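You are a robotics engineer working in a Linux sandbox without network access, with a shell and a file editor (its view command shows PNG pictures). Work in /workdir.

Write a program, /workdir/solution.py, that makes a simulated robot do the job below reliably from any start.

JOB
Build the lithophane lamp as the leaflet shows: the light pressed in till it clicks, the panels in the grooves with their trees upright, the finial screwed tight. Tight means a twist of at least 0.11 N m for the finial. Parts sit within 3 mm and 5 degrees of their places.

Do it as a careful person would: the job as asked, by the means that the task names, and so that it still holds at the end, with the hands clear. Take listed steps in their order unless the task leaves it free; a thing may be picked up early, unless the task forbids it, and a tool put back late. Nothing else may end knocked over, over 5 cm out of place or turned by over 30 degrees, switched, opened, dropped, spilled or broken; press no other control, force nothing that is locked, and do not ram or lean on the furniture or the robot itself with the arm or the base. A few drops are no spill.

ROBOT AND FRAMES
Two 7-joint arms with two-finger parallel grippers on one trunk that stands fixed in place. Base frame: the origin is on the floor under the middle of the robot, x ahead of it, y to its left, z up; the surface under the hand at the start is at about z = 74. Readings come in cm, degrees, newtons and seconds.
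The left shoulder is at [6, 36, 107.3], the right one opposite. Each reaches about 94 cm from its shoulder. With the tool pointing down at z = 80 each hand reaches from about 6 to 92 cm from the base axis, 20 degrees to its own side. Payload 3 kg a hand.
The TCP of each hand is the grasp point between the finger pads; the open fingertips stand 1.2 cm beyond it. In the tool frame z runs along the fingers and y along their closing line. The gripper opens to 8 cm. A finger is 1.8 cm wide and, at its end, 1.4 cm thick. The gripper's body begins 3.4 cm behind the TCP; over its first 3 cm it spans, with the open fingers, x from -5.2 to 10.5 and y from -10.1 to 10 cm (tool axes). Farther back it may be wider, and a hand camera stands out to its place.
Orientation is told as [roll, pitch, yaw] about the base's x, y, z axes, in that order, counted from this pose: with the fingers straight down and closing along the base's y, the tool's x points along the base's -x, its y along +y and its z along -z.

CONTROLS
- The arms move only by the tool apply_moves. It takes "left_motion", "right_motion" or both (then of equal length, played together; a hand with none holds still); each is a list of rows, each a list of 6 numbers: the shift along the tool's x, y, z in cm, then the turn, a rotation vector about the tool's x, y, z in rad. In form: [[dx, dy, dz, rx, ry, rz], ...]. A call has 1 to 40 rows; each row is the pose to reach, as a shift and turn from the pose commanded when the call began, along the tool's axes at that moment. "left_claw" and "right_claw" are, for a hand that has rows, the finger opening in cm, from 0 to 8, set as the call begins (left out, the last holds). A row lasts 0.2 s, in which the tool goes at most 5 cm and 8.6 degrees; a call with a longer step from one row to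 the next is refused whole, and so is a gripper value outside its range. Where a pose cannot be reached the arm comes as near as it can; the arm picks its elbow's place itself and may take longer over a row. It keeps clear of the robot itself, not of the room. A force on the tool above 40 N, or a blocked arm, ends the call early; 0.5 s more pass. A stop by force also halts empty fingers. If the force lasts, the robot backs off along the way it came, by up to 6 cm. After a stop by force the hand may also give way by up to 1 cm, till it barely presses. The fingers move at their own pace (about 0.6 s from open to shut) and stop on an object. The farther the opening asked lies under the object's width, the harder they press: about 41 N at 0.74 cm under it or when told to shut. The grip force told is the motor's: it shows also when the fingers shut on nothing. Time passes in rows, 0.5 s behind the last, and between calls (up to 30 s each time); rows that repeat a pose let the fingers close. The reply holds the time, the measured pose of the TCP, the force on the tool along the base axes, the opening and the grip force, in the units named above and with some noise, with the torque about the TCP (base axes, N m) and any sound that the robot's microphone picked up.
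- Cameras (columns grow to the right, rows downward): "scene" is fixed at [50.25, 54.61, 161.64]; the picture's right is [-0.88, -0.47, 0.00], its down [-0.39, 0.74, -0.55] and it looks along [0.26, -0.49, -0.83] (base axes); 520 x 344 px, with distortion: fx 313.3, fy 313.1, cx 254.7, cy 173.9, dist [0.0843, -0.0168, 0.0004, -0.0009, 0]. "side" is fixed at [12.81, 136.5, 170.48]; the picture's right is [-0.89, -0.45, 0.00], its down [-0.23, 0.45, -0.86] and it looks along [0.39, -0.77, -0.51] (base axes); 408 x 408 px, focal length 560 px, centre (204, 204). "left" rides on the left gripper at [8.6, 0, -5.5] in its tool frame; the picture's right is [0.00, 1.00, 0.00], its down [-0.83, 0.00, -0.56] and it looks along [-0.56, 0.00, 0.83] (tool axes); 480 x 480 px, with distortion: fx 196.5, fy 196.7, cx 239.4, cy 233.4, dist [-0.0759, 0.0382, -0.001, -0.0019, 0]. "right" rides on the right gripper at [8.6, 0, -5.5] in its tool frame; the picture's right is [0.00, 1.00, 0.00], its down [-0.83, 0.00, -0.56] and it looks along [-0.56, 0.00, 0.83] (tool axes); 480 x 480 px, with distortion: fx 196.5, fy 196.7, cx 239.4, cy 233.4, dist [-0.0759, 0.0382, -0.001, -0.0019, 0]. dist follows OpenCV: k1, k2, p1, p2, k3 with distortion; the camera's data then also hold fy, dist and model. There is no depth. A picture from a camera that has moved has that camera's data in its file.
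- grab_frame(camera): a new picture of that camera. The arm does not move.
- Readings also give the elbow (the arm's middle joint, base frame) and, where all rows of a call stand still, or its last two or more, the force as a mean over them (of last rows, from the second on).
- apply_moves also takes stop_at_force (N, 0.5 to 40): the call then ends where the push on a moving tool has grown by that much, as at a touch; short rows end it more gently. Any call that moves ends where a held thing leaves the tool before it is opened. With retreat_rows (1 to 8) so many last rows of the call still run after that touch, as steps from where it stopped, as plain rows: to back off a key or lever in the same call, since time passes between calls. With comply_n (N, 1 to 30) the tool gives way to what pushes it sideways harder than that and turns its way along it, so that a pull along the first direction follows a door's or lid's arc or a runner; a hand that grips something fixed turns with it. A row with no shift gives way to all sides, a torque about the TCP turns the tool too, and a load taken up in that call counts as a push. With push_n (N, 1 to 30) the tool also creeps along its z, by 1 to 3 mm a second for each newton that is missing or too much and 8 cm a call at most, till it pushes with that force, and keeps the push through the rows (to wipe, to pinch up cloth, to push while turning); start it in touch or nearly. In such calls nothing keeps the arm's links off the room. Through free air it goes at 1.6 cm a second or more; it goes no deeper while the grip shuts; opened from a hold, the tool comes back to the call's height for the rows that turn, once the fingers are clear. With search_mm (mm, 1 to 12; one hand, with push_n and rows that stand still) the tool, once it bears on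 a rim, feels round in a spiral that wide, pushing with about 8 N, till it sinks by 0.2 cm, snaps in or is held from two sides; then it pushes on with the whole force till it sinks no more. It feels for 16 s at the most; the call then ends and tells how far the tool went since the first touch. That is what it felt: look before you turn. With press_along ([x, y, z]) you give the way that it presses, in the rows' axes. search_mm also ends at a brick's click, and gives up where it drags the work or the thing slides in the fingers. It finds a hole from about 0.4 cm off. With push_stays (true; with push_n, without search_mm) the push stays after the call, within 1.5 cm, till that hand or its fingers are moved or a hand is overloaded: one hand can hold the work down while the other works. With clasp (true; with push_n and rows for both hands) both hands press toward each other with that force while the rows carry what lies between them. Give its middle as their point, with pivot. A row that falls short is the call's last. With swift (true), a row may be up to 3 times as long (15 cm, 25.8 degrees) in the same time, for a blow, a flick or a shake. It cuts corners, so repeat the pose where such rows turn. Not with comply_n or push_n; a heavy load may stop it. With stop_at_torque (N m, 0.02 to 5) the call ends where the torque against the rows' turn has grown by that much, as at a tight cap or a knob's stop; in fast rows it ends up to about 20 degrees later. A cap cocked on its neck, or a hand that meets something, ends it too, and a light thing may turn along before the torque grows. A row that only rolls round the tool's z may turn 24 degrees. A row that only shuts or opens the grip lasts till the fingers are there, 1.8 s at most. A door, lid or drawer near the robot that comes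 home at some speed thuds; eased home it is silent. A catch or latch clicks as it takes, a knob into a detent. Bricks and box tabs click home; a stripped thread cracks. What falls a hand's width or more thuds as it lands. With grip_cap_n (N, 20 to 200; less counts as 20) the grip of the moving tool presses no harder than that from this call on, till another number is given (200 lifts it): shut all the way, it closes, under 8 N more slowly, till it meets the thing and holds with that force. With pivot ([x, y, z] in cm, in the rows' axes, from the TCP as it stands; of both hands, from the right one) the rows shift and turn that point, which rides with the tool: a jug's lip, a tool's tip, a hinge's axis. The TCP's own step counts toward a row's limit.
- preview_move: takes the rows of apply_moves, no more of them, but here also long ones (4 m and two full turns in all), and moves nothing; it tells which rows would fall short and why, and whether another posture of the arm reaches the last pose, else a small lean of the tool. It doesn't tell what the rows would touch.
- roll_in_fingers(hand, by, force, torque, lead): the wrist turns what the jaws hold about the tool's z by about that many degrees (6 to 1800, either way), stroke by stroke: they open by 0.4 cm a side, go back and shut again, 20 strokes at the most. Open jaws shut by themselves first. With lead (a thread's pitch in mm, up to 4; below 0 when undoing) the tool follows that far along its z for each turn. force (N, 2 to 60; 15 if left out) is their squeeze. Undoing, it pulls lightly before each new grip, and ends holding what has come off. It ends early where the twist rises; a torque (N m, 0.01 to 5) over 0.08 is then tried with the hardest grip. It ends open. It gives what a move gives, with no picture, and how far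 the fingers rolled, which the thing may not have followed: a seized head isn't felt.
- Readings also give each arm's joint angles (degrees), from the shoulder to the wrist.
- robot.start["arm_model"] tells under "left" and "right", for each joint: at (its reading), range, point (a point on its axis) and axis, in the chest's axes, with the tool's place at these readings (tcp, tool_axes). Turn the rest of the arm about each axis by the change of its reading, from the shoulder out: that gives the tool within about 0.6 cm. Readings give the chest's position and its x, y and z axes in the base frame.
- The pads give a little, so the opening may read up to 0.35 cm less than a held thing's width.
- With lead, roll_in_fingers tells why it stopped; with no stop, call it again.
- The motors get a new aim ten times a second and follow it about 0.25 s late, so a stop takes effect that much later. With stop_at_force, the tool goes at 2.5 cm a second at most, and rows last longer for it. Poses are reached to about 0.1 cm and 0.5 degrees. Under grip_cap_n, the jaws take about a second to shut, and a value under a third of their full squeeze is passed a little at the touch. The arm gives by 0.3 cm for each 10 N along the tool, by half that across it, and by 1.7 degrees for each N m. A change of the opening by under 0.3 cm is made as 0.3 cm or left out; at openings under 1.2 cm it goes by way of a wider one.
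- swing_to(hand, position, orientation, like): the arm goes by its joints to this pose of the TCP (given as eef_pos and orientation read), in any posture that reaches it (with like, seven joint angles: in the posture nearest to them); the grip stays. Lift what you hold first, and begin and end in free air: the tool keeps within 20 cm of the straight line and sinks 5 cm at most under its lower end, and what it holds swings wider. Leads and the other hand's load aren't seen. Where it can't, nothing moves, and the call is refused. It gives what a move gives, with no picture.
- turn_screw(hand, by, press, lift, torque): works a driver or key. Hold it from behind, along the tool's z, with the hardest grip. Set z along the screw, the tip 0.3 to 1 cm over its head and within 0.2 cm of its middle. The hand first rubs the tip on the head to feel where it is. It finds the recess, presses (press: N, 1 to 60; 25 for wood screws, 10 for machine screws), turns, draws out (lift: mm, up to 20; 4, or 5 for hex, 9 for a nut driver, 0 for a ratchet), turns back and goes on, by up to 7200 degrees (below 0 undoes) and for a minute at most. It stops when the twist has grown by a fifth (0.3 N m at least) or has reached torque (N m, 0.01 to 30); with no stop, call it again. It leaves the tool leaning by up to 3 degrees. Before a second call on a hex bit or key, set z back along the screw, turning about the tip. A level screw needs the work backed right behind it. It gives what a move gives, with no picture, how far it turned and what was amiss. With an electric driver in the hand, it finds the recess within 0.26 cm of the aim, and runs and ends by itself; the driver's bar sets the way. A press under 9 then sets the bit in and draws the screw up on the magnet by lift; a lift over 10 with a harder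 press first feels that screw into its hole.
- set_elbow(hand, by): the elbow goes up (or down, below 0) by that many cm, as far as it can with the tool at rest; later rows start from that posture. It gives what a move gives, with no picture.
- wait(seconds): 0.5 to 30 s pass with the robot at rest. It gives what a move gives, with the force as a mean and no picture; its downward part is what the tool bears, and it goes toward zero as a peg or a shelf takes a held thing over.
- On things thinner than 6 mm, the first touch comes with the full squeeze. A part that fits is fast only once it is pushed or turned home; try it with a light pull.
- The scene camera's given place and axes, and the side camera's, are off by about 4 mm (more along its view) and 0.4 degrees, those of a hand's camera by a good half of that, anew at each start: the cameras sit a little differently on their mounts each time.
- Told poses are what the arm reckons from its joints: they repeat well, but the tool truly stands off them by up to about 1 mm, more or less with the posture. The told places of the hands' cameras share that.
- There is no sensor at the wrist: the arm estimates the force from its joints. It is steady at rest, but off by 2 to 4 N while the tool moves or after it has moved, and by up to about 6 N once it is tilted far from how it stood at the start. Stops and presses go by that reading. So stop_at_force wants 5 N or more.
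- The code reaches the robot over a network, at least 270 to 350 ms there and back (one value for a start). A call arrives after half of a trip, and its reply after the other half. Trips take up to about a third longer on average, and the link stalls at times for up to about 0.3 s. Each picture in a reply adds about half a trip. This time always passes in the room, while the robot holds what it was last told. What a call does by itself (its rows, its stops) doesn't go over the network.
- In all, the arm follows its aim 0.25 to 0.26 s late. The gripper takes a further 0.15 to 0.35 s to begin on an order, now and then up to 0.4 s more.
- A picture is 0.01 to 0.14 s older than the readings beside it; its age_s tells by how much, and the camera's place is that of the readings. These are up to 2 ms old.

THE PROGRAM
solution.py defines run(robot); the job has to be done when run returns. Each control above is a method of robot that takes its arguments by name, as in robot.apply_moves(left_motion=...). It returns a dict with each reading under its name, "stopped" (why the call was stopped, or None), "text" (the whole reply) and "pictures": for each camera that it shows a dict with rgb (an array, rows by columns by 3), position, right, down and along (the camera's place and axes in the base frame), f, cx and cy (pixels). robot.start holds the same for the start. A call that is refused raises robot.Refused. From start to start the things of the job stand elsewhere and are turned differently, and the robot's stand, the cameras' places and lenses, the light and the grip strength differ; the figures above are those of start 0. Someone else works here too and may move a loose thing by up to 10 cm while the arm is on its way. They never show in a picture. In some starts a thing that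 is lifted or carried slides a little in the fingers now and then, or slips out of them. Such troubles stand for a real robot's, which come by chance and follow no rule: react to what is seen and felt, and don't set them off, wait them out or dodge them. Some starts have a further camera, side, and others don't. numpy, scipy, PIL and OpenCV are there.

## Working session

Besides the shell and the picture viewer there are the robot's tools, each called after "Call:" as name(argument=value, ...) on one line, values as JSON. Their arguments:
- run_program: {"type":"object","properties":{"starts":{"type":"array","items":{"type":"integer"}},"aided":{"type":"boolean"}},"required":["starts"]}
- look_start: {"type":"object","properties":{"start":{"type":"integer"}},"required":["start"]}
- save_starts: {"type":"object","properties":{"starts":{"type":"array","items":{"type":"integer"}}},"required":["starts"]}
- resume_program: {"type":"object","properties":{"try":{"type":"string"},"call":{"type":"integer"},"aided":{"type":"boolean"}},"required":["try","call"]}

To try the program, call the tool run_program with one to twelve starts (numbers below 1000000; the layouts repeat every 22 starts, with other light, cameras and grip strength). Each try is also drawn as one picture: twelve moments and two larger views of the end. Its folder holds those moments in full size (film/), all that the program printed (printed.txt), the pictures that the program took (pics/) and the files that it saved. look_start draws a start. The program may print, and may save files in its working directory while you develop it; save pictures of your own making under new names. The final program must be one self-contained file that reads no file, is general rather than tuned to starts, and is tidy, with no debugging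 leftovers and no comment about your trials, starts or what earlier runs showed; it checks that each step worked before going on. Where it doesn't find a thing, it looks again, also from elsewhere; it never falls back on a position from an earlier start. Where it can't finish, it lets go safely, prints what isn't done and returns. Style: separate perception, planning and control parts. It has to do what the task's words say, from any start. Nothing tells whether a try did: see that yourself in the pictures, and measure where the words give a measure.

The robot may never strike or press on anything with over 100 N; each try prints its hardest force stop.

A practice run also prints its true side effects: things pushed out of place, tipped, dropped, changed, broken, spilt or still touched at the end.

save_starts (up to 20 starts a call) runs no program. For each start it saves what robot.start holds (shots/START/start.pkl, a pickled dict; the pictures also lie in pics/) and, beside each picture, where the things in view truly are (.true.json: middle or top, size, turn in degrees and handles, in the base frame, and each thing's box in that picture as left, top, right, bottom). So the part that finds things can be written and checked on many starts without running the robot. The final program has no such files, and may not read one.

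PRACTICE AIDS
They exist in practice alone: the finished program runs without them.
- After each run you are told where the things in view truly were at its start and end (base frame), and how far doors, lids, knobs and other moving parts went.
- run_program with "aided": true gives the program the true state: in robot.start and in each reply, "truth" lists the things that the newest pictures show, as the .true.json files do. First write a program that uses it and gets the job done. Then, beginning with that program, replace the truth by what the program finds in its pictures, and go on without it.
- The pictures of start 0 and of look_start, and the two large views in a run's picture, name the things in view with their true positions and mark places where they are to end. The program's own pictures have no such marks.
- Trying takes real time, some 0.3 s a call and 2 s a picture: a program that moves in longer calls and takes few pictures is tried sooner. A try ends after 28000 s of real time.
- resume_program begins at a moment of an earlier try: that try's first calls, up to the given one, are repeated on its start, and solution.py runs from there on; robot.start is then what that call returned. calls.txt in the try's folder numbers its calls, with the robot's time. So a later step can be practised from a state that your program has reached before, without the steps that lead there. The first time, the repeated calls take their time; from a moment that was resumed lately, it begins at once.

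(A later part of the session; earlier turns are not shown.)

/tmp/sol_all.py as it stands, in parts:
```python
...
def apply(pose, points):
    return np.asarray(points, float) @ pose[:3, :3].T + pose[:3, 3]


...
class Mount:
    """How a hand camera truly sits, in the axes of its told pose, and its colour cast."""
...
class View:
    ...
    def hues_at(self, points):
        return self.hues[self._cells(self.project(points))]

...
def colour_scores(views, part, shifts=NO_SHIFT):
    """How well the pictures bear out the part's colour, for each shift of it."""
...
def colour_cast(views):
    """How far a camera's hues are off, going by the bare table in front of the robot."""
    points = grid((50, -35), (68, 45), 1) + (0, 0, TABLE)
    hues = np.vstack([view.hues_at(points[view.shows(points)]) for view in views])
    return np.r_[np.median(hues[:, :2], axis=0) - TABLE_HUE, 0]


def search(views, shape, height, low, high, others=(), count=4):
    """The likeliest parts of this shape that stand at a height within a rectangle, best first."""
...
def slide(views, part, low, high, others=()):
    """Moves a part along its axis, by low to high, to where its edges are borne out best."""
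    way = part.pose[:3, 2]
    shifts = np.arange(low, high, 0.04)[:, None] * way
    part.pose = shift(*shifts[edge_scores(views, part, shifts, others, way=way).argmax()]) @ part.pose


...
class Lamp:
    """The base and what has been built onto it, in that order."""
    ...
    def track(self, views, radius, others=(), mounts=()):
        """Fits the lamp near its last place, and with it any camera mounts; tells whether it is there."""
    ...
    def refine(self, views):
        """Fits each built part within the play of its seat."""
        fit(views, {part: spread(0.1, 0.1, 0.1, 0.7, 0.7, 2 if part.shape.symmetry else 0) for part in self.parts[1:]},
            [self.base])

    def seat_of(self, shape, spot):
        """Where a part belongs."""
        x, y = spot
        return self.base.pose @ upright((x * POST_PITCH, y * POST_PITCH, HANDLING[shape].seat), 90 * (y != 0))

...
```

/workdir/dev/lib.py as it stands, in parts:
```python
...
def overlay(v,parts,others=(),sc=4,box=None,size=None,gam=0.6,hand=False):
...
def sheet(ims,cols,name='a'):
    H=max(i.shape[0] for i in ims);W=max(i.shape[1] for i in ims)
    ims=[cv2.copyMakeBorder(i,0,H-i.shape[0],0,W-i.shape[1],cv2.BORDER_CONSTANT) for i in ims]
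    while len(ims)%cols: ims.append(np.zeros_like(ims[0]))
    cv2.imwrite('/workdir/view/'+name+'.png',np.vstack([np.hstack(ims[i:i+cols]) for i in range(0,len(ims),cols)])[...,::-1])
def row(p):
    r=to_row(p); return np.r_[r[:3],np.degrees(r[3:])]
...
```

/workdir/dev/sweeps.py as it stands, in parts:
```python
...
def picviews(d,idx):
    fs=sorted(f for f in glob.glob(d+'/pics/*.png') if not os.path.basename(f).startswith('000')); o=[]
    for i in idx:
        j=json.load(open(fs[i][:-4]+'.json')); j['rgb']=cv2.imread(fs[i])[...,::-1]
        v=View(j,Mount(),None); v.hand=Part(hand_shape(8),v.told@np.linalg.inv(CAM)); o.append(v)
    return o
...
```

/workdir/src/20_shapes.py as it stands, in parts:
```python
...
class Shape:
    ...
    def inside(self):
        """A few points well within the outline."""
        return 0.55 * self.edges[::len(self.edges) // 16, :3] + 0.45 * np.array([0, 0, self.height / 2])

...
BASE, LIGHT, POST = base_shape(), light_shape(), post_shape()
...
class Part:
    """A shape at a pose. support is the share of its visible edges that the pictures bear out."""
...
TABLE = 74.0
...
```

```bash
cd /workdir; cat src/65_scout.py src/67_handler.py
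```

```text
class Scout:
    """Carries the hand cameras about, to find the loose parts and to measure the lamp."""

    def __init__(self, robot):
        self.link, self.bench = Link(robot), Bench()
        self.lamp = self.bench.lamp
        self.arms = {side: Arm(self.link, side) for side in SHOULDER}
        self.arm = self.arms["left"]
        self.held = None
        self.grip = None  # the pose of the held part in the tool's frame
        self.search_yaws = itertools.cycle((20, -20, 0))

    def note(self, *a):
        pass

    def use(self, side):
        """Parks the other arm and goes on with this one."""
        if self.arm.side != side:
            self.park()
            self.arm = self.arms[side]

    def park(self):
        self.arm.travel(tool_pose((50, MIDDLE + 35 * OUTWARD[self.arm.side], TABLE + 28)))

    def take(self, choice):
        """Goes on with the arm of a chosen (side, tool pose), and gives that pose."""
        if choice is None:
            raise Trouble("no hand can get there")
        self.use(choice[0])
        return choice[1]

    def look_from(self, pose, travel=False):
        """Takes a picture from a tool pose, or from as near to it as is free and within reach."""
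        arm, claw = self.arm, None if self.held else 8
        while clearance(pose, 8, self.bench.things()) < 1.5:
            pose = raised(pose, 1)
        pose = drawn_in(arm.side, pose)
        top = max(pose[2, 3], arm.aim[2, 3])
        if top > arm.aim[2, 3] and arm.gap < 7.5:
            arm.move(at_height(arm.aim, top))
        if travel or lean_of(arm.aim @ TOOL_DOWN) > 25:
            arm.travel(pose, claw=claw)
        else:
            arm.move(at_height(arm.aim, top), at_height(pose, top), pose, claw=claw)
        view = arm.look()
        if self.held:
            view.hand = joined([view.hand, Part(self.held.shape, arm.pose @ self.grip)])
        return view

    def sweep(self, side, shapes, x=80, distance=31):
        """Looks over one arm's half of the table, and notes the loose parts of these shapes."""
        self.use(side)
        views = [self.look_from(viewpoint((x, MIDDLE + y * OUTWARD[side], TABLE + 5), 0, distance, 7), travel=True)
                 for y in (34, 20, 6)]
        self.arm.mount.cast = colour_cast(views)
        near, far = sorted(MIDDLE + y * OUTWARD[side] for y in (-8, 56))
        for shape in shapes:
            racked, height = shape in HOLDERS, TABLE if shape is BASE else BOARD
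            found = search(views, shape, height, (45, near), (93, far), [RACK] * racked, 7 if racked else 3)
            self.bench.remember(shape, [part for part in found if is_in_most(views, part)])

    def look_for(self, lost):
        """Looks all round the place where a part was last."""
        bench, shape, spot = self.bench, lost.shape, np.r_[lost.point()[:2], BOARD]
        self.use(nearer_side(spot))
        ahead = bearing(self.arm.side, spot) + next(self.search_yaws)
        views = [self.look_from(viewpoint(spot + (0, 0, 2), ahead + yaw, 25, tilt), travel=True)
                 for yaw, tilt in ((-45, 0), (-15, 10), (15, -8), (45, 0))]
        if shape in HOLDERS:
            found = search_fallen(views, shape, spot, bench.things())
        else:
            found = [part for height in (BOARD, TABLE)
                     for part in search(views, shape, height, spot - 13, spot + 13, bench.things())]
        if found:
            bench.loose.insert(0, max(found, key=lambda part: part.support))
            bench.lost.remove(lost)
            self.note("found", bench.loose[0])

    def find(self, shape):
        """The loose parts of a shape; looks for lost ones first, and everywhere if there is none."""
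        bench = self.bench
        bench.lost = [part for part in bench.lost if bench.missing(part.shape)]
        for lost in of_shape(shape, bench.lost):
            if bench.missing(shape):
                self.look_for(lost)
        sides = sorted(self.arms, key=lambda side: side != self.arm.side)
        for (x, distance), side in itertools.product(((80, 31), (80, 24), (66, 31)), sides):
            if not of_shape(shape, bench.loose):
                self.sweep(side, [shape], x, distance)
        if not of_shape(shape, bench.loose):
            raise Trouble(f"no {shape.name} is to be seen")
        return of_shape(shape, bench.loose)

    def measure(self, part):
        """Looks at a loose part from close by, last from just above where it is to be gripped."""
        hover = raised(self.take(plan_grasp(self.bench, part)), 4)
        swing = upright(place(hover), -np.copysign(40, wrist_roll(self.arm.side, hover))) @ shift(*-place(hover))
        views = [self.look_from(raised(swing @ hover @ shift(4), 3), travel=True), self.look_from(hover)]
        found = locate_closely(views, part, self.bench.things(part))
        self.note("measure", part)
        if not found:
            self.bench.lose(part)
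            if is_racked(part):
                self.bench.forget_rack()
                self.sweep(self.arm.side, HOLDERS)
            raise Trouble(f"the {part.shape.name} is not where it was")

    def track_lamp(self, views, radius, mounts=()):
        if not self.lamp.track(views, radius, [self.held] if self.held else [], mounts):
            raise LampMoved("the lamp is not where it was")

    def search_lamp(self):
        """Looks for the lamp from above and past any held part, all round its last place."""
        for x in (12, 4, 20) if self.held else (0, -8, 8):
            views = [self.look_from(viewpoint(self.lamp.base.point() + (x, y, 5), 0, 31, 7), travel=True)
                     for y in (-7, 7)]
            if self.lamp.track(views, 13):
                return

    def calibrate(self, side):
        """Finds how this arm's camera is mounted, from pictures of the base all round."""
        self.use(side)
        middle = self.lamp.base.point()
        centre = middle + 3 * inward(side, middle)
        stations = [(0, 20), (0, 10), (80, 10), (-85, 10), (-170, 10), (-170, 21), (-80, 21)]
        poses = [tool_pose(centre + (0, 0, z), bearing(side, middle) + yaw * OUTWARD[side]) for yaw, z in stations]
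        self.arm.mount = mount = Mount(self.arm.mount.cast)
        try:
            self.track_lamp([self.look_from(pose, travel=pose is poses[0]) for pose in poses], 1.0, [mount])
            mount.known = True
        finally:
            self.arm.mount = mount if mount.known else Mount(mount.cast)

    def inspect(self):
        """Measures the lamp as it stands, from two sides."""
        side, lamp = self.arm.side, self.lamp
        roofed = lamp.count(ROOF)
        height = 9 if roofed else 6 if lamp.count(POST) else 2
        yaw = yaw_of(squared(lamp.base, turn("z", bearing(side, lamp.base.point()) / 2)))
        poses = [viewpoint(lamp.base.point(z=height), yaw - angle * OUTWARD[side], 19 + 5 * roofed, 15 * roofed)
                 for angle in (0, 90)]
        poses.sort(key=lambda pose: abs(wrap(yaw_of(pose) - yaw_of(self.arm.aim))))
        views = [self.look_from(pose, travel=length(place(pose) - place(self.arm.aim)) > 20) for pose in poses]
        self.track_lamp(views, 1.5)
        return views


class Handler(Scout):
    """Picks parts up and puts them in."""

    def __init__(self, robot):
        super().__init__(robot)
        self.origin = None  # the pose from which the held part was lifted
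        self.disturbed = False  # whether it had been leaning or lying

    def carrying(self, pose):
        """The tool pose that puts the held part at a pose."""
        return pose @ np.linalg.inv(self.grip)

    def next_part(self, shape):
        """The first loose part that a hand can get at; should it give trouble, the others come before it."""
        parts = self.find(shape)
        for part in parts:
            if plan_grasp(self.bench, part):
                self.bench.loose.sort(key=lambda other: other is part)
                return part
        self.bench.lose(parts[-1])
        raise Trouble(f"no hand can get at the {shape.name}")

    def grasp(self, part, pose, way):
        """Comes to a tool pose against a way and shuts the fingers; tells whether they hold the part."""
        arm, handling, above = self.arm, HANDLING[part.shape], shift(*3 * way) @ pose
        if length(to_row(relative(arm.aim, raised(above, 1))) * (1, 1, 0, 5, 5, 5)) > 2.5:
            arm.travel(raised(above, 1))
        arm.move(above, claw=handling.opening)
        if not is_lying(part.pose):
            arm.feel(pose, step=0.4)
        elif arm.feel(shift(*0.8 * way) @ pose):
            arm.feel(pose, step=0.07)
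        if arm.pose[2, 3] < pose[2, 3] + (1.2 if is_lying(part.pose) else 0.4):
            arm.set_fingers(0)
        if arm.holds(part.shape):
            return True
        arm.set_fingers(handling.opening)
        return False

    def pick(self, shape):
        """Finds, measures, grips and lifts a part of a shape."""
        bench, part = self.bench, self.next_part(shape)
        self.measure(part)
        pose = self.take(plan_grasp(bench, part))
        arm, origin = self.arm, max(grip_frames(part), key=lambda frame: frame[:3, 1] @ pose[:3, 1])
        if not self.grasp(part, pose, way_out(origin)):
            bench.lose(part)
            raise Trouble(f"the fingers missed the {shape.name}")
        bench.loose.remove(part)
        self.held, self.origin, self.disturbed = part, origin, lean_of(origin) > 2
        self.grip = relative(arm.pose, origin)
        self.grip[1, 3] = 0  # the fingers centre the part between them
        if is_racked(part):
            bench.holders.append(Part(HOLDERS[shape], at_height(origin, BOARD)))
        elif shape is POST and lean_of(origin) < 25:
            self.origin = upright(place(origin), yaw_of(origin))  # a leaning post binds in its holder
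            arm.move(self.carrying(self.origin), step=0.3)
        arm.move(shift(*3 * way_out(self.origin)) @ arm.aim, step=1)
        arm.move(at_height(arm.aim, TRAVEL_HEIGHT), step=2)

    def watch_held(self, radius):
        """Measures how the held part sits in the fingers now, and the lamp within a radius of its last place."""
        arm, held = self.arm, self.held
        if arm.gap < HANDLING[held.shape].width - 0.6:
            raise Slipped(f"the {held.shape.name} has left the fingers")
        views = [arm.look()]
        held.pose = arm.pose @ self.grip
        slide(views, held, -1.5, 0.4, self.lamp.parts)
        doubt = 3 if self.disturbed else 1
        play = spread(0.06 * doubt, 0.05, 0.2, 0.4, 0.5 * doubt, 1 if held.shape.symmetry else 0)
        fit(views, {held: play}, self.lamp.parts)
        if is_seen(views, held):
            self.grip = relative(arm.pose, held.pose)
        held.pose = arm.pose @ self.grip
        self.track_lamp(views, radius)

    def insert(self):
        """Lowers the held part into a seat and tells which; where it meets a rim, it lifts it and aims anew."""
        arm, lamp, shape = self.arm, self.lamp, self.held.shape
        plan = plan_insertion(self.bench, arm.side, shape, self.grip)
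        if plan is None:
            self.set_down()
            raise Trouble(f"the {shape.name} has to be gripped anew")
        spot, facing = plan
        hover = self.carrying(raised(facing, 2.2))
        arm.travel(at_height(hover, TRAVEL_HEIGHT))
        arm.feel(hover, step=0.5)
        for nudge in [(0, 0), (0, 0), *(0.12 * np.array(SIDES)), *(0.2 * np.array(CORNERS))]:
            self.watch_held(0.5)
            entry = Part(shape, lamp.entry_of(shape, spot) @ shift(*nudge))
            entered = self.carrying(squared(entry, facing))
            arm.feel(raised(entered, 0.5), step=0.4)
            self.note("aim", entry)
            sink = sink_of(lamp, shape, entered)
            if arm.feel(raised(entered, -min(sink, 1.5)), step=0.15) and sink > 1.5:
                arm.feel(raised(entered, -sink), step=0.4)
            self.watch_held(0.3)
            sunk = entry.point()[2] - self.held.point()[2]
            self.note("sunk", sunk)
            if sunk > HANDLING[shape].enough:
                return spot
            arm.move(raised(arm.aim, max(sunk, 0) + 1), step=1)
        raise Trouble(f"the {shape.name} does not go in")

    def release(self):
        part, self.held = self.held, None
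        self.arm.set_fingers(HANDLING[part.shape].opening)
        return part

    def set_down(self):
        """Sets the held part back where it stood, or lays one that had fallen on the bare table."""
        goal = self.carrying(self.origin)
        if lean_of(self.origin) > 30:
            choice = best_pose(lay_downs(self.arm.side, self.held.shape, self.grip), 8, self.bench.things())
            goal = choice[1] if choice else goal
        self.arm.travel(raised(goal, 3))
        self.arm.feel(goal)
        self.held.pose = goal @ self.grip
        self.bench.loose.insert(0, self.release())

    def check(self, part, spot):
        """Makes sure that a part that has been let go sits in its seat."""
        lamp = self.lamp
        part.pose = raised(lamp.entry_of(part.shape, spot), -HANDLING[part.shape].depth)
        lamp.parts.append(part)
        try:
            views = self.inspect()
        except LampMoved:
            self.search_lamp()
            views = self.inspect()
        lamp.refine(views)
        slide(views, part, -0.2, HANDLING[part.shape].depth + 0.3, lamp.parts)
        error = length(part.point() - place(lamp.seat_of(part.shape, spot)))
        self.note("check", part, error)
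        if not is_seen(views, part) or error > (0.5 if part.shape is LIGHT else 0.3):
            lamp.parts.remove(part)
            self.bench.loose.insert(0, part)
            raise Trouble(f"the {part.shape.name} does not sit in its place")
```

```bash
cd /workdir; cat src/70_job.py
```

```text
# --------------------------------------------------------------------------------------
# The job
# --------------------------------------------------------------------------------------

TIGHT = 0.11  # N m
WORK_SPOT = np.array([56.0, MIDDLE, TABLE])


class Job(Handler):
    """The leaflet's steps, and what to do when one of them goes wrong."""

    def __init__(self, robot):
        super().__init__(robot)
        self.tight = False

    def find_base(self):
        if not self.bench.loose:
            for side in ("right", "left"):
                self.sweep(side, (BASE, *HANDLING))
        self.lamp.parts += self.find(BASE)
        self.bench.loose.remove(self.lamp.base)

    def calibrate_nearer(self):
        """Calibrates the camera of the nearer arm that still needs it."""
        sides = [side for side, arm in self.arms.items() if not arm.mount.known]
        self.calibrate(nearer_side(self.lamp.base.point(), sides))

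    def install(self, shape):
        if not self.held:
            self.pick(shape)
        spot = self.insert()
        self.check(self.release(), spot)

    def over_light(self, height, opening):
        """Brings the fingers over the light, and gives the tool pose at a height over its foot."""
        frames = [upright(self.lamp.parts[1].point(z=height), yaw) for yaw in symmetric_yaws(LIGHT)]
        pose = self.take(best_pose(approaches(frames, TABLE + 8), opening, self.bench.loose))
        self.arm.move(at_height(pose, self.arm.aim[2, 3]), raised(pose, 2), claw=opening)
        self.arm.set_fingers(opening)
        self.track_lamp([self.arm.look()], 0.3)
        return pose

    def click_light(self):
        """Presses the light harder and harder with the shut fingers until it is heard to take."""
        touch = self.over_light(LIGHT.height + 1.2, 0)
        arm = self.arm
        arm.feel(raised(touch, 0.2))
        for depth in np.arange(0.3, 3, 0.25):
            arm.feel(raised(touch, -depth), step=0.07, force=25)
            if self.link.latched or arm.force > 35:
                break
        self.note("click", self.link.latched, depth, arm.reading("force"))
        arm.move(raised(touch, 2), step=0.5)
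        if not self.link.latched:
            raise Trouble("the light has not clicked")

    def grip_light(self):
        """Grips the light where it stands out of the base."""
        grasp = self.over_light(2.4, 6)
        arm, (base, light) = self.arm, self.lamp.parts
        arm.feel(at_height(grasp, base.point(z=BASE.height)[2] + 0.05 + tip_drop(grasp)), step=0.2)
        arm.shut_gently()
        self.origin, self.grip = light.pose, relative(arm.pose, light.pose)

    def lift_light_out(self):
        """Takes the light out after its catch has let go, as it only clicks when it is put in anew."""
        if not self.arm.holds(LIGHT):
            self.grip_light()
        self.held, self.link.sprung = self.lamp.parts.pop(), False
        self.arm.move(raised(self.arm.aim, 3), step=0.5)

    def fetch_base(self):
        """Carries the base by its light to where both hands reach it, for as long as the catch holds."""
        self.grip_light()
        arm, base, start = self.arm, self.lamp.base, self.arm.pose
        grip = relative(start, base.pose)
        spot = max((WORK_SPOT + (0, y, 0) for y in (0, -6, 6)),
                   key=lambda spot: min([15] + [length(part.point() - spot) for part in self.bench.loose]))
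        goal = upright(spot, 90 * round(yaw_of(base.pose) / 90)) @ np.linalg.inv(grip)
        clear = shift(-np.clip(start[0, 3] - spot[0], 0, 13)) @ start
        try:
            for pose, step in ((start, 0.5), (clear, 1.5), (goal, 1.5)):
                if self.link.latched:
                    arm.move(raised(pose, 1.5), step=step)
            if self.link.sprung:
                raise Trouble("the light has come loose")
            arm.feel(raised(goal, 0.2), step=0.1)
        finally:
            self.lamp.move_to(upright((*place(arm.pose @ grip)[:2], TABLE), yaw_of(arm.pose @ grip)))
            if self.link.latched or not arm.holds(LIGHT):
                arm.set_fingers(6)
                self.inspect()

    def start_finial(self):
        """Sets the finial on its stud and turns it till the thread has taken."""
        if not self.held:
            self.pick(FINIAL)
        self.insert()
        self.lamp.parts.append(self.held)
        self.held = None
        self.arm.roll(360, 1.45 * TIGHT)
        self.watch_finial()

    def watch_finial(self):
        """Measures the finial on its stud; tells how far it stands above its seat."""
        views, finial = [self.arm.look()], self.lamp.parts[-1]
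        if not self.lamp.track(views, 2.4):
            self.track_lamp(views, 1)
        slide(views, finial, -0.8, 0.3)
        fit(views, {finial: spread(0.1, 0.1, 0.2, 1, 1, 0)}, self.lamp.parts)
        if not is_seen(views, finial):
            self.lamp.parts.remove(finial)
            raise Trouble("the finial is not on its stud")
        return local(self.lamp.seat_of(FINIAL, (0, 0)), finial.point())[2]

    def tighten_finial(self):
        """Runs the finial down, then turns it on until the measured twist is well over what is asked."""
        arm, finial = self.arm, self.lamp.parts[-1]
        yaw = bearing(arm.side, finial.point()) - 10 * OUTWARD[arm.side]

        def grasp():
            return tool_pose(finial.point(z=1.5), yaw)

        if length(place(grasp()) - place(arm.aim)) > 1.5:
            arm.travel(raised(grasp(), 2.5))
        for _ in range(10):
            arm.move(grasp(), step=1)
            resisted = arm.roll(540, 1.45 * TIGHT)
            gap = self.watch_finial()
            self.note("roll", resisted, gap)
            if resisted and gap < 0.3:
                break
        else:
            raise Trouble("the finial does not run down its stud")
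        for degrees in (6, 8, 12, 20, 30, 45):
            arm.move(grasp(), step=1)
            twist = arm.twist(degrees)
            self.watch_finial()
            self.note("twist", twist)
            if twist > 1.3 * TIGHT:
                self.check(self.lamp.parts.pop(), (0, 0))
                self.tight = True
                return
        raise Trouble("the finial does not get tight")

    def open_steps(self):
        """The names and actions of the steps that are still to do, in their order."""
        count, known = self.lamp.count, [arm.mount.known for arm in self.arms.values()]
        near = count(POST) or count(BASE) and self.lamp.base.point()[0] < WORK_SPOT[0] + 4
        steps = [("find the base", count(BASE), self.find_base),
                 ("measure the base", any(known), self.calibrate_nearer),
                 ("lift the loose light out", not self.link.sprung or count(POST), self.lift_light_out),
                 ("put the light in", count(LIGHT), lambda: self.install(LIGHT)),
                 ("press the light till it clicks", self.link.latched or count(POST), self.click_light),
                 ("bring the base within reach", near, self.fetch_base),
                 ("measure the base with the other hand", all(known), self.calibrate_nearer),
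                 ("put the posts in", count(POST) == 4, lambda: self.install(POST)),
                 ("put the panels in", count(PANEL) == 4, lambda: self.install(PANEL)),
                 ("put the roof on", count(ROOF), lambda: self.install(ROOF)),
                 ("start the finial on its stud", count(FINIAL), self.start_finial),
                 ("screw the finial tight", self.tight, self.tighten_finial)]
        return [(name, action) for name, done, action in steps if not done]

    def recover(self, trouble):
        """Brings what is known up to date after a trouble."""
        if isinstance(trouble, Slipped) and self.held:
            part = self.release()
            part.pose = self.arm.pose @ self.grip
            self.bench.lost[:0] = [Part(part.shape, part.pose), Part(part.shape, self.origin)]
            if self.lamp.covers(part.point()):
                self.check(part, self.lamp.free_spots(part.shape, part.point())[-1])
        if isinstance(trouble, LampMoved):
            self.search_lamp()

    def work(self):
        """Takes one step after another until all are done or too many go wrong."""
        troubles, total = [], 0
        while self.open_steps() and len(troubles) < 8 and total < 30:
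            name, action = self.open_steps()[0]
            try:
                if troubles:
                    self.recover(troubles[-1])
                action()
                troubles = []
            except Trouble as trouble:
                print(f"{name}: {trouble}")
                self.note("trouble", name, trouble)
                troubles.append(trouble)
                total += 1

    def clear_hands(self):
        """Sets down whatever is still held and takes the hand away."""
        for _ in range(3):
            try:
                if self.held:
                    self.set_down()
                self.park()
                return
            except Trouble as trouble:
                print(f"clear the hands: {trouble}")


def run(robot):
    job = Job(robot)
    job.work()
    job.clear_hands()
    undone = [name for name, _ in job.open_steps()] + ["keep the light clicked in"] * job.link.sprung
    print("Not done: " + "; ".join(undone) if undone else "The lamp is built.")
```

View /workdir/runs/042_start374014/film.png

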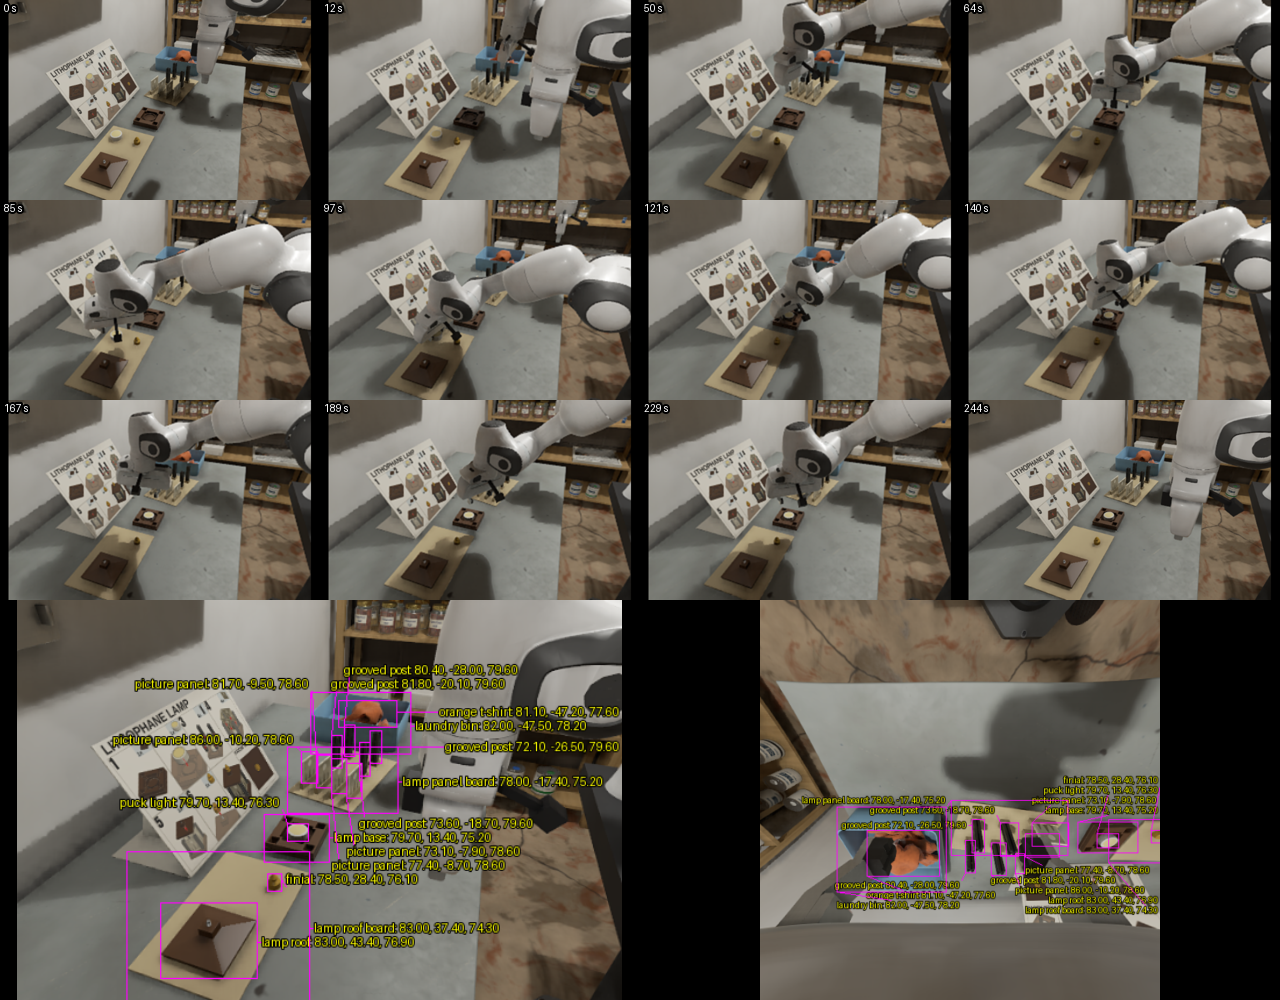

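View /workdir/runs/042_start352012/film.png

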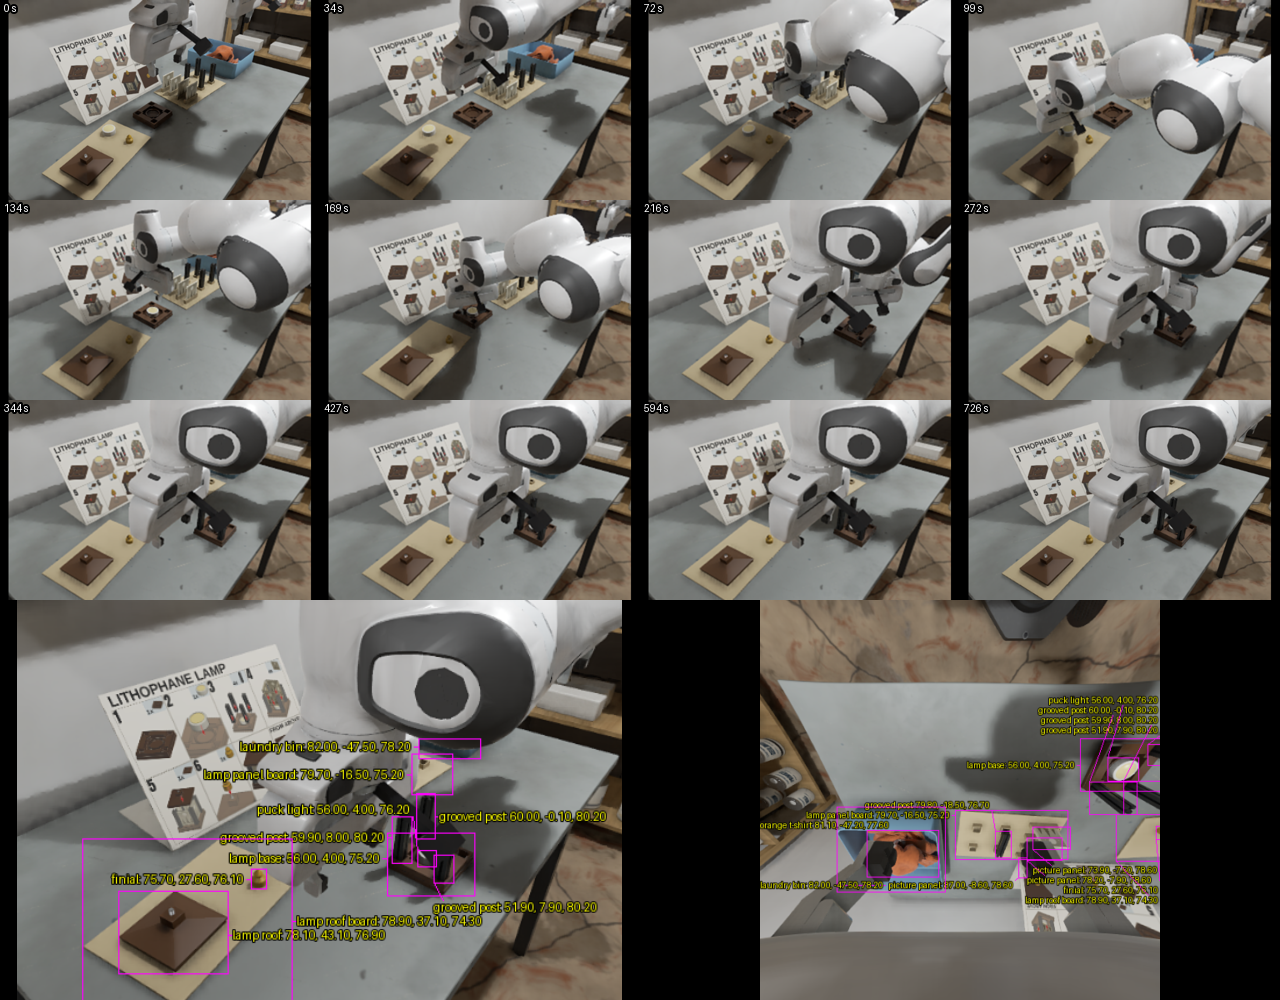

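```bash
cd /workdir; ls runs/042_start374014/pics | grep png | tr '\n' ' '; echo; grep -n grab runs/042_start374014/calls.txt | tr '\n' ';'; echo; cat dev/lib.py; cat dev/sweeps.py; cat dev/res.py; cat dev/mk.sh dev/final.sh; ls dev
```

```text
000_left.png 000_right.png 000_scene.png 000_side.png 004_right.png 006_right.png 009_right.png 013_left.png 016_left.png 018_left.png 021_left.png 023_left.png 026_left.png 030_left.png 033_left.png 035_left.png 038_left.png 041_left.png 043_left.png 056_left.png 059_left.png 064_left.png 067_left.png 069_left.png 072_left.png 074_left.png 077_left.png 079_left.png 081_left.png 086_left.png 088_left.png 090_left.png 093_left.png 095_left.png 098_left.png 100_left.png 102_left.png 105_left.png 107_left.png 109_left.png 112_left.png 115_left.png 118_left.png 120_left.png 122_left.png 
3:3 5.6 s grab_frame;5:5 8.9 s grab_frame;7:7 12.1 s grab_frame;10:10 28.9 s grab_frame;12:12 32.4 s grab_frame;14:14 35.9 s grab_frame;16:16 50.8 s grab_frame;18:18 53.9 s grab_frame;20:20 58.5 s grab_frame;23:23 66.3 s grab_frame;25:25 71.0 s grab_frame;27:27 74.2 s grab_frame;29:29 79.0 s grab_frame;31:31 85.0 s grab_frame;33:33 88.5 s grab_frame;42:42 114.0 s grab_frame;45:45 118.5 s grab_frame;49:49 126.5 s grab_frame;51:51 131.6 s grab_frame;53:53 137.0 s grab_frame;55:55 140.6 s grab_frame;57:57 146.0 s grab_frame;59:59 149.9 s grab_frame;61:61 153.7 s grab_frame;63:63 157.4 s grab_frame;66:66 167.2 s grab_frame;68:68 170.9 s grab_frame;70:70 174.7 s grab_frame;72:72 178.5 s grab_frame;74:74 185.6 s grab_frame;76:76 189.4 s grab_frame;78:78 193.1 s grab_frame;80:80 196.9 s grab_frame;82:82 204.3 s grab_frame;84:84 208.1 s grab_frame;86:86 212.0 s grab_frame;88:88 215.8 s grab_frame;91:91 225.6 s grab_frame;93:93 229.4 s grab_frame;95:95 233.2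 s grab_frame;97:97 237.0 s grab_frame;
import glob,pickle,sys,types,os
import numpy as np, cv2
np.set_printoptions(precision=3,suppress=True,linewidth=170)
src=''.join(open(f).read() for f in sorted(glob.glob('/workdir/src/[0-8]*.py')))
open('/tmp/sol_all.py','w').write(src)
exec(compile(src,'/tmp/sol_all.py','exec'),globals())
def oldview(f,mounts):
    d=pickle.load(open(f,'rb')); r=d['read']; p=d['pic']
    h=min(('left','right'),key=lambda h:abs(np.linalg.norm(np.array(r[h+'_eef_pos'])-p['position'])-10.2))
    T=shift(*r[h+'_eef_pos'])@turn('xyz',r[h+'_orientation'])@TOOL_DOWN
    v=View(p,mounts[h],Part(hand_shape(r[h+'_finger_gap']),T)); v.truth=d['truth']; v.h=h; v.name=os.path.basename(f)
    return v
NAMES={'lamp base':'BASE','puck light':'LIGHT','grooved post':'POST','picture panel':'PANEL','lamp roof':'ROOF','finial':'FINIAL'}
def tparts(truth,name=None):
    o=[]
    for t in truth:
        if t['name'] in NAMES:
            s=globals()[NAMES[t['name']]]
            if name and s.name!=name: continue
            p=Part(s,upright(np.r_[t['centre'][:2],t['foot_top_z'][0] if t['tilt']==0 and s.name in('roof','finial') else t['centre'][2]-s.height/2],t['yaw']+(90 if s.name=='panel' else 0))); p.tilt=t['tilt']; o.append(p)
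    return o
def overlay(v,parts,others=(),sc=4,box=None,size=None,gam=0.6,hand=False):
    E=[v.edges(p,[*parts,*others]) for p in parts]
    P=np.vstack([v.project(e[0]) for e in E])
    if box is None:
        if len(P)==0: box=(0,0,480,480)
        else:
            lo,hi=P.min(0),P.max(0); c=(lo+hi)/2; r=min(240,max(hi-lo)/2+12); c=np.clip(c,r,480-r); box=[int(c[0]-r),int(c[1]-r),int(c[0]-r)+int(2*r),int(c[1]-r)+int(2*r)]
    if size: sc=size/(box[2]-box[0])
    im=(255*np.clip(v.image[box[1]:box[3],box[0]:box[2]]/255,0,1)**gam).astype(np.uint8)
    im=cv2.resize(im,(round(im.shape[1]*sc),round(im.shape[0]*sc)),interpolation=cv2.INTER_CUBIC)
    for e in E:
        if not len(e[0]): continue
        off,cl=v.match(v.project(e[0]),e[1])
        for u,o,c in zip(v.project(e[0]),off,cl):
            q=((u-box[:2]+.5)*sc-.5)
            cv2.circle(im,(int(round(q[0])),int(round(q[1]))),1,(0,255,0) if c*np.exp(-o*o)>.4 else (255,0,0),-1)
    if hand:
        g=np.stack(np.meshgrid(np.arange(-30,30,.25),np.arange(-30,30,.25),[20]),-1).reshape(-1,3); g=apply(v.pose,g)
        for u in v.project(g[v.hand.hides(g,place(v.pose))]):
            q=((u-box[:2]+.5)*sc-.5); cv2.circle(im,(int(q[0]),int(q[1])),0,(0,0,255),-1)
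    return np.ascontiguousarray(im[::-1,::-1])
def sheet(ims,cols,name='a'):
    H=max(i.shape[0] for i in ims);W=max(i.shape[1] for i in ims)
    ims=[cv2.copyMakeBorder(i,0,H-i.shape[0],0,W-i.shape[1],cv2.BORDER_CONSTANT) for i in ims]
    while len(ims)%cols: ims.append(np.zeros_like(ims[0]))
    cv2.imwrite('/workdir/view/'+name+'.png',np.vstack([np.hstack(ims[i:i+cols]) for i in range(0,len(ims),cols)])[...,::-1])
def row(p):
    r=to_row(p); return np.r_[r[:3],np.degrees(r[3:])]
import inspect
def tune(builder,sets,keys,rounds=3,step=0.04,refit=None,start=None):
    """sets: list of (views, part, others). Coordinate search on the builder's keyword dims."""
    D={k:v.default for k,v in inspect.signature(builder).parameters.items()}; D.update(start or {})
    def score(D):
        sh=builder(**D); a=b=0
        for V,p,o in sets:
            q=Part(sh,p.pose)
            for v in V:
                P,n,d=v.edges(q,o)
                if len(P):
                    off,c=v.match(v.project(P),n); a+=np.sum(d*c*np.exp(-off**2)); b+=d.sum()
        return a/b
    for r in range(rounds):
        for k in keys:
            xs=np.arange(-2,3)*step; s=[score({**D,k:D[k]+x}) for x in xs]; i=int(np.argmax(s))
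            dx=xs[i]
            if 0<i<4: dx+=step*0.5*(s[i+1]-s[i-1])/(2*s[i]-s[i+1]-s[i-1]+1e-12)
            D[k]=round(float(D[k]+dx),3)
        sh=builder(**D)
        for V,p,o in sets: p.shape=sh
        if refit: refit()
        print(round(score(D),3),{k:D[k] for k in keys},flush=True)
    return D
def load13(i):
    M={'left':Mount(),'right':Mount()}
    V={int(os.path.basename(f)[:2]):oldview(f,M) for f in sorted(glob.glob(f'/workdir/runs/013_start{i}/*.pkl'))}
    b=tparts(V[4].truth,'base')[0]; l=tparts(V[4].truth,'light')[0]
    R=8
    posts=tparts(V[29].truth,'post')
    fit([V[k] for k in (6,9,12,15,18,21,24,27,29)],{b:spread(.02,.02,.01,.05,.05,.5),M['right']:spread(.25,.25,.3,.2,.2,.2)},[l]+posts,R)
    b.support0=b.support
    fit([V[4]],{b:spread(.01,.01,.01,.05,.05,.1),M['left']:spread(.25,.25,.3,.2,.2,.2)},[l],R)
    return V,M,b,l
def loadlog(d,M=None):
    log=pickle.load(open(d+'/log.pkl','rb')); M=M or {'left':Mount(),'right':Mount()}; V=[]; r=None
    for i,(n,k,o) in enumerate(log):
        if not isinstance(o,dict): continue
        if 'left_eef_pos' in o: r=o
        if n=='grab_frame' and k['camera'] in M:
            h=k['camera']; T=shift(*r[h+'_eef_pos'])@turn('xyz',r[h+'_orientation'])@TOOL_DOWN
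            v=View(o['pictures'][h],M[h],Part(hand_shape(r[h+'_finger_gap']),T)); v.truth=o.get('truth'); v.h=h; v.i=i; v.t=r['time_s']; v.gap=r[h+'_finger_gap']; V.append(v)
    return V,M,log
import re
def loadrun(d):
    V,M,log=loadlog(d); side=None
    for l in open(d+'/spy.txt'):
        m=re.search(r'calibrate (\w+)',l)
        if m: side=m.group(1)
        if 'mount' in l: M[side].pose=from_row(np.array(eval(re.search(r'\[.*\]',l).group(0)))/[1,1,1,57.3,57.3,57.3])
    return {v.i:v for v in V},M,log
import os; os.environ['OMP_NUM_THREADS']=os.environ['OPENBLAS_NUM_THREADS']='1'
exec(open('/workdir/dev/lib.py').read())
import json,multiprocessing
cv2.setNumThreads(1)
CAM=np.eye(4); CAM[:3,:3]=Rotation.from_matrix(np.array([[0,1,0],[-.83,0,-.56],[-.56,0,.83]]).T).as_matrix(); CAM[:3,3]=CAMERA_PLACE
def picviews(d,idx):
    fs=sorted(f for f in glob.glob(d+'/pics/*.png') if not os.path.basename(f).startswith('000')); o=[]
    for i in idx:
        j=json.load(open(fs[i][:-4]+'.json')); j['rgb']=cv2.imread(fs[i])[...,::-1]
        v=View(j,Mount(),None); v.hand=Part(hand_shape(8),v.told@np.linalg.inv(CAM)); o.append(v)
    return o
def one(d):
    V=picviews(d,range(6)); R={}
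    for side,views in (('right',V[:3]),('left',V[3:])):
        for v in views: v.mount.cast=colour_cast(views)
        near,far=sorted(MIDDLE+y*OUTWARD[side] for y in (-8,56))
        for shape in (BASE,*HANDLING):
            racked,height=shape in HOLDERS,TABLE if shape is BASE else BOARD
            R[side,shape.name]=[(p.pose,p.support,[edge_scores([v],p,others=[RACK]*racked)[0] for v in views],colour_scores(views,p)[0]) for p in search(views,shape,height,(45,near),(93,far),[RACK]*racked,7 if racked else 3)]
    return d,R
if __name__=='__main__' and len(sys.argv)>1:
    with multiprocessing.Pool(os.cpu_count()) as P: S=dict(P.map(one,sys.argv[1:],1))
    pickle.dump(S,open('/tmp/sweeps.pkl','wb'))
# usage: res.py rundir [extra.py]  -> builds a solution.py that takes its state from the truth at a resumed moment
import sys,subprocess
exec(open('/workdir/dev/lib.py').read())
V,M,log=loadrun(sys.argv[1])
s='''
_M=%r
_init=Job.__init__
def _tp(truth):
    o=[]
    for t in truth:
        sh={'lamp base':BASE,'puck light':LIGHT,'grooved post':POST,'picture panel':PANEL,'lamp roof':ROOF,'finial':FINIAL}.get(t['name'])
        if sh:
            p=Part(sh,upright((*t['centre'][:2],t['foot_top_z'][0]),t['yaw']+90*(sh is PANEL))); p.support=.3; p.t=t; o.append(p)
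    return o
def _i(self,robot):
    _init(self,robot)
    for h,a in self.arms.items(): a.mount.pose=from_row(_M[h]); a.mount.known=True
    P=_tp(robot.grab_frame(camera='scene')['truth'])
    P.sort(key=lambda p:[BASE,*HANDLING].index(p.shape))
    self.lamp.parts=P[:1]; self.lamp.parts=[p for p in P if self.lamp.covers(p.point())]
    if not self.lamp.count(LIGHT) and self.lamp.count(POST): self.lamp.parts.insert(1,Part(LIGHT,self.lamp.seat_of(LIGHT,(0,0))))
    self.bench.loose=[p for p in P if p not in self.lamp.parts and p.t['tilt']<2]
    self.bench.lost=[Part(p.shape,at_height(p.pose,BOARD)) for p in P if p not in self.lamp.parts and p.t['tilt']>=2]
    self.link.latched=self.lamp.base.point()[0]<62
    self.arm=min(self.arms.values(),key=lambda a:-length(place(a.pose)-(50,MIDDLE+35*OUTWARD[a.side],102)))
Job.__init__=_i
'''%{h:to_row(m.pose).tolist() for h,m in M.items()}
if len(sys.argv)>2: s+=open(sys.argv[2]).read()
open('/tmp/extra.py','w').write(s)
subprocess.run('sh /workdir/dev/mk.sh /tmp/extra.py',shell=True)
cd /workdir && cat src/[0-8]*.py $1 dev/spy.py dev/rec.py > solution.py && python -c "import ast;ast.parse(open('solution.py').read())"
cd /workdir && cat src/[0-8]*.py | python -c "
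import sys,re
s=sys.stdin.read()
s=s.replace('    def note(self, *a):\n        pass\n\n','')
s=re.sub(r'(?m)^ *self\.note\(.*\n','',s)
assert 'note(' not in s
compile(s,'s','exec'); open('solution.py','w').write(s)"
cam.py
collect1.py
drop.py
drop2.py
drops.py
ed.py
explib.py
final.sh
lay.py
lib.py
mk.sh
moved.py
plan_all.py
rec.py
res.py
sheet.py
show.py
sp.sh
spy.py
summ.py
sweeps.py
sweeps2.py
trees.py
```

```bash
cd /workdir; cat runs/042_start374014/calls.txt | sed -n 30,62p | tr '\n' ';'; cat > /tmp/a.py <<'E'
import sys; sys.argv=sys.argv[:1]
exec(open('/workdir/dev/sweeps.py').read())
d='/workdir/runs/042_start374014'
V=picviews(d,range(0,25))
m=Mount(colour_cast(V[3:6])); print(m.cast)
for v in V[3:]: v.mount=m
b=search(V[3:6],BASE,TABLE,(70,4),(90,24))[0]
lamp=Lamp(); lamp.parts=[b]
print(lamp.track(V[6:13],1.0,(),[m]),row(b.pose),row(m.pose))
for ks in ((17,18),(19,20)):
    views=[V[k] for k in ks]
    lamp.parts=[b]
    part=Part(LIGHT,lamp.seat_of(LIGHT,(0,0))); lamp.parts.append(part)
    print(lamp.track(views,1.5),row(b.pose))
    lamp.refine(views); print(row(part.pose),part.support)
    slide(views,part,-0.2,0.9,lamp.parts); print(row(part.pose),part.support,colour_scores(views,part),[np.median(v.hues_at(apply(part.pose,LIGHT.inside())),axis=0) for v in views])
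sheet([overlay(V[k],lamp.parts,size=400,gam=1) for k in range(15,21)],3)
E
python /tmp/a.py
```

```text
30 84.6 s apply_moves;31 85.0 s grab_frame;32 88.2 s apply_moves;33 88.5 s grab_frame;34 91.8 s apply_moves;35 94.6 s apply_moves;36 97.1 s apply_moves;37 99.0 s apply_moves;38 101.9 s apply_moves;39 104.8 s apply_moves;40 110.0 s apply_moves;41 113.6 s apply_moves;42 114.0 s grab_frame;43 116.5 s apply_moves;44 118.2 s apply_moves;45 118.5 s grab_frame;46 121.4 s apply_moves;47 123.1 s apply_moves;48 126.2 s apply_moves;49 126.5 s grab_frame;50 131.1 s apply_moves;51 131.6 s grab_frame;52 136.6 s apply_moves;53 137.0 s grab_frame;54 140.3 s apply_moves;55 140.6 s grab_frame;56 145.7 s apply_moves;57 146.0 s grab_frame;58 149.5 s apply_moves;59 149.9 s grab_frame;60 153.3 s apply_moves;61 153.7 s grab_frame;62 157.1 s apply_moves;[0.01  0.014 0.   ]
False [79.536 13.174 73.976 -0.017  0.235  2.803] [ 0.142  0.335 -0.47   0.864  0.17   0.09 ]
False [79.536 13.174 73.976 -0.017  0.235  2.803]
[79.544 13.168 75.286  1.485  0.046  2.801] 0.1503511470896247
[79.545 13.163 75.486  1.485  0.046  2.801] 0.1503511470896247 [0.654] [array([0.069, 0.282, 0.445], dtype=float32), array([0.069, 0.277, 0.65 ], dtype=float32)]
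False [79.536 13.174 73.976 -0.017  0.235  2.803]
[79.633 13.175 75.258  1.068 -0.147  2.801] 0.17845351696487036
[79.633 13.175 75.298  1.068 -0.147  2.801] 0.17845351696487036 [0.534] [array([0.068, 0.276, 0.659], dtype=float32), array([0.114, 0.332, 0.104], dtype=float32)]
```

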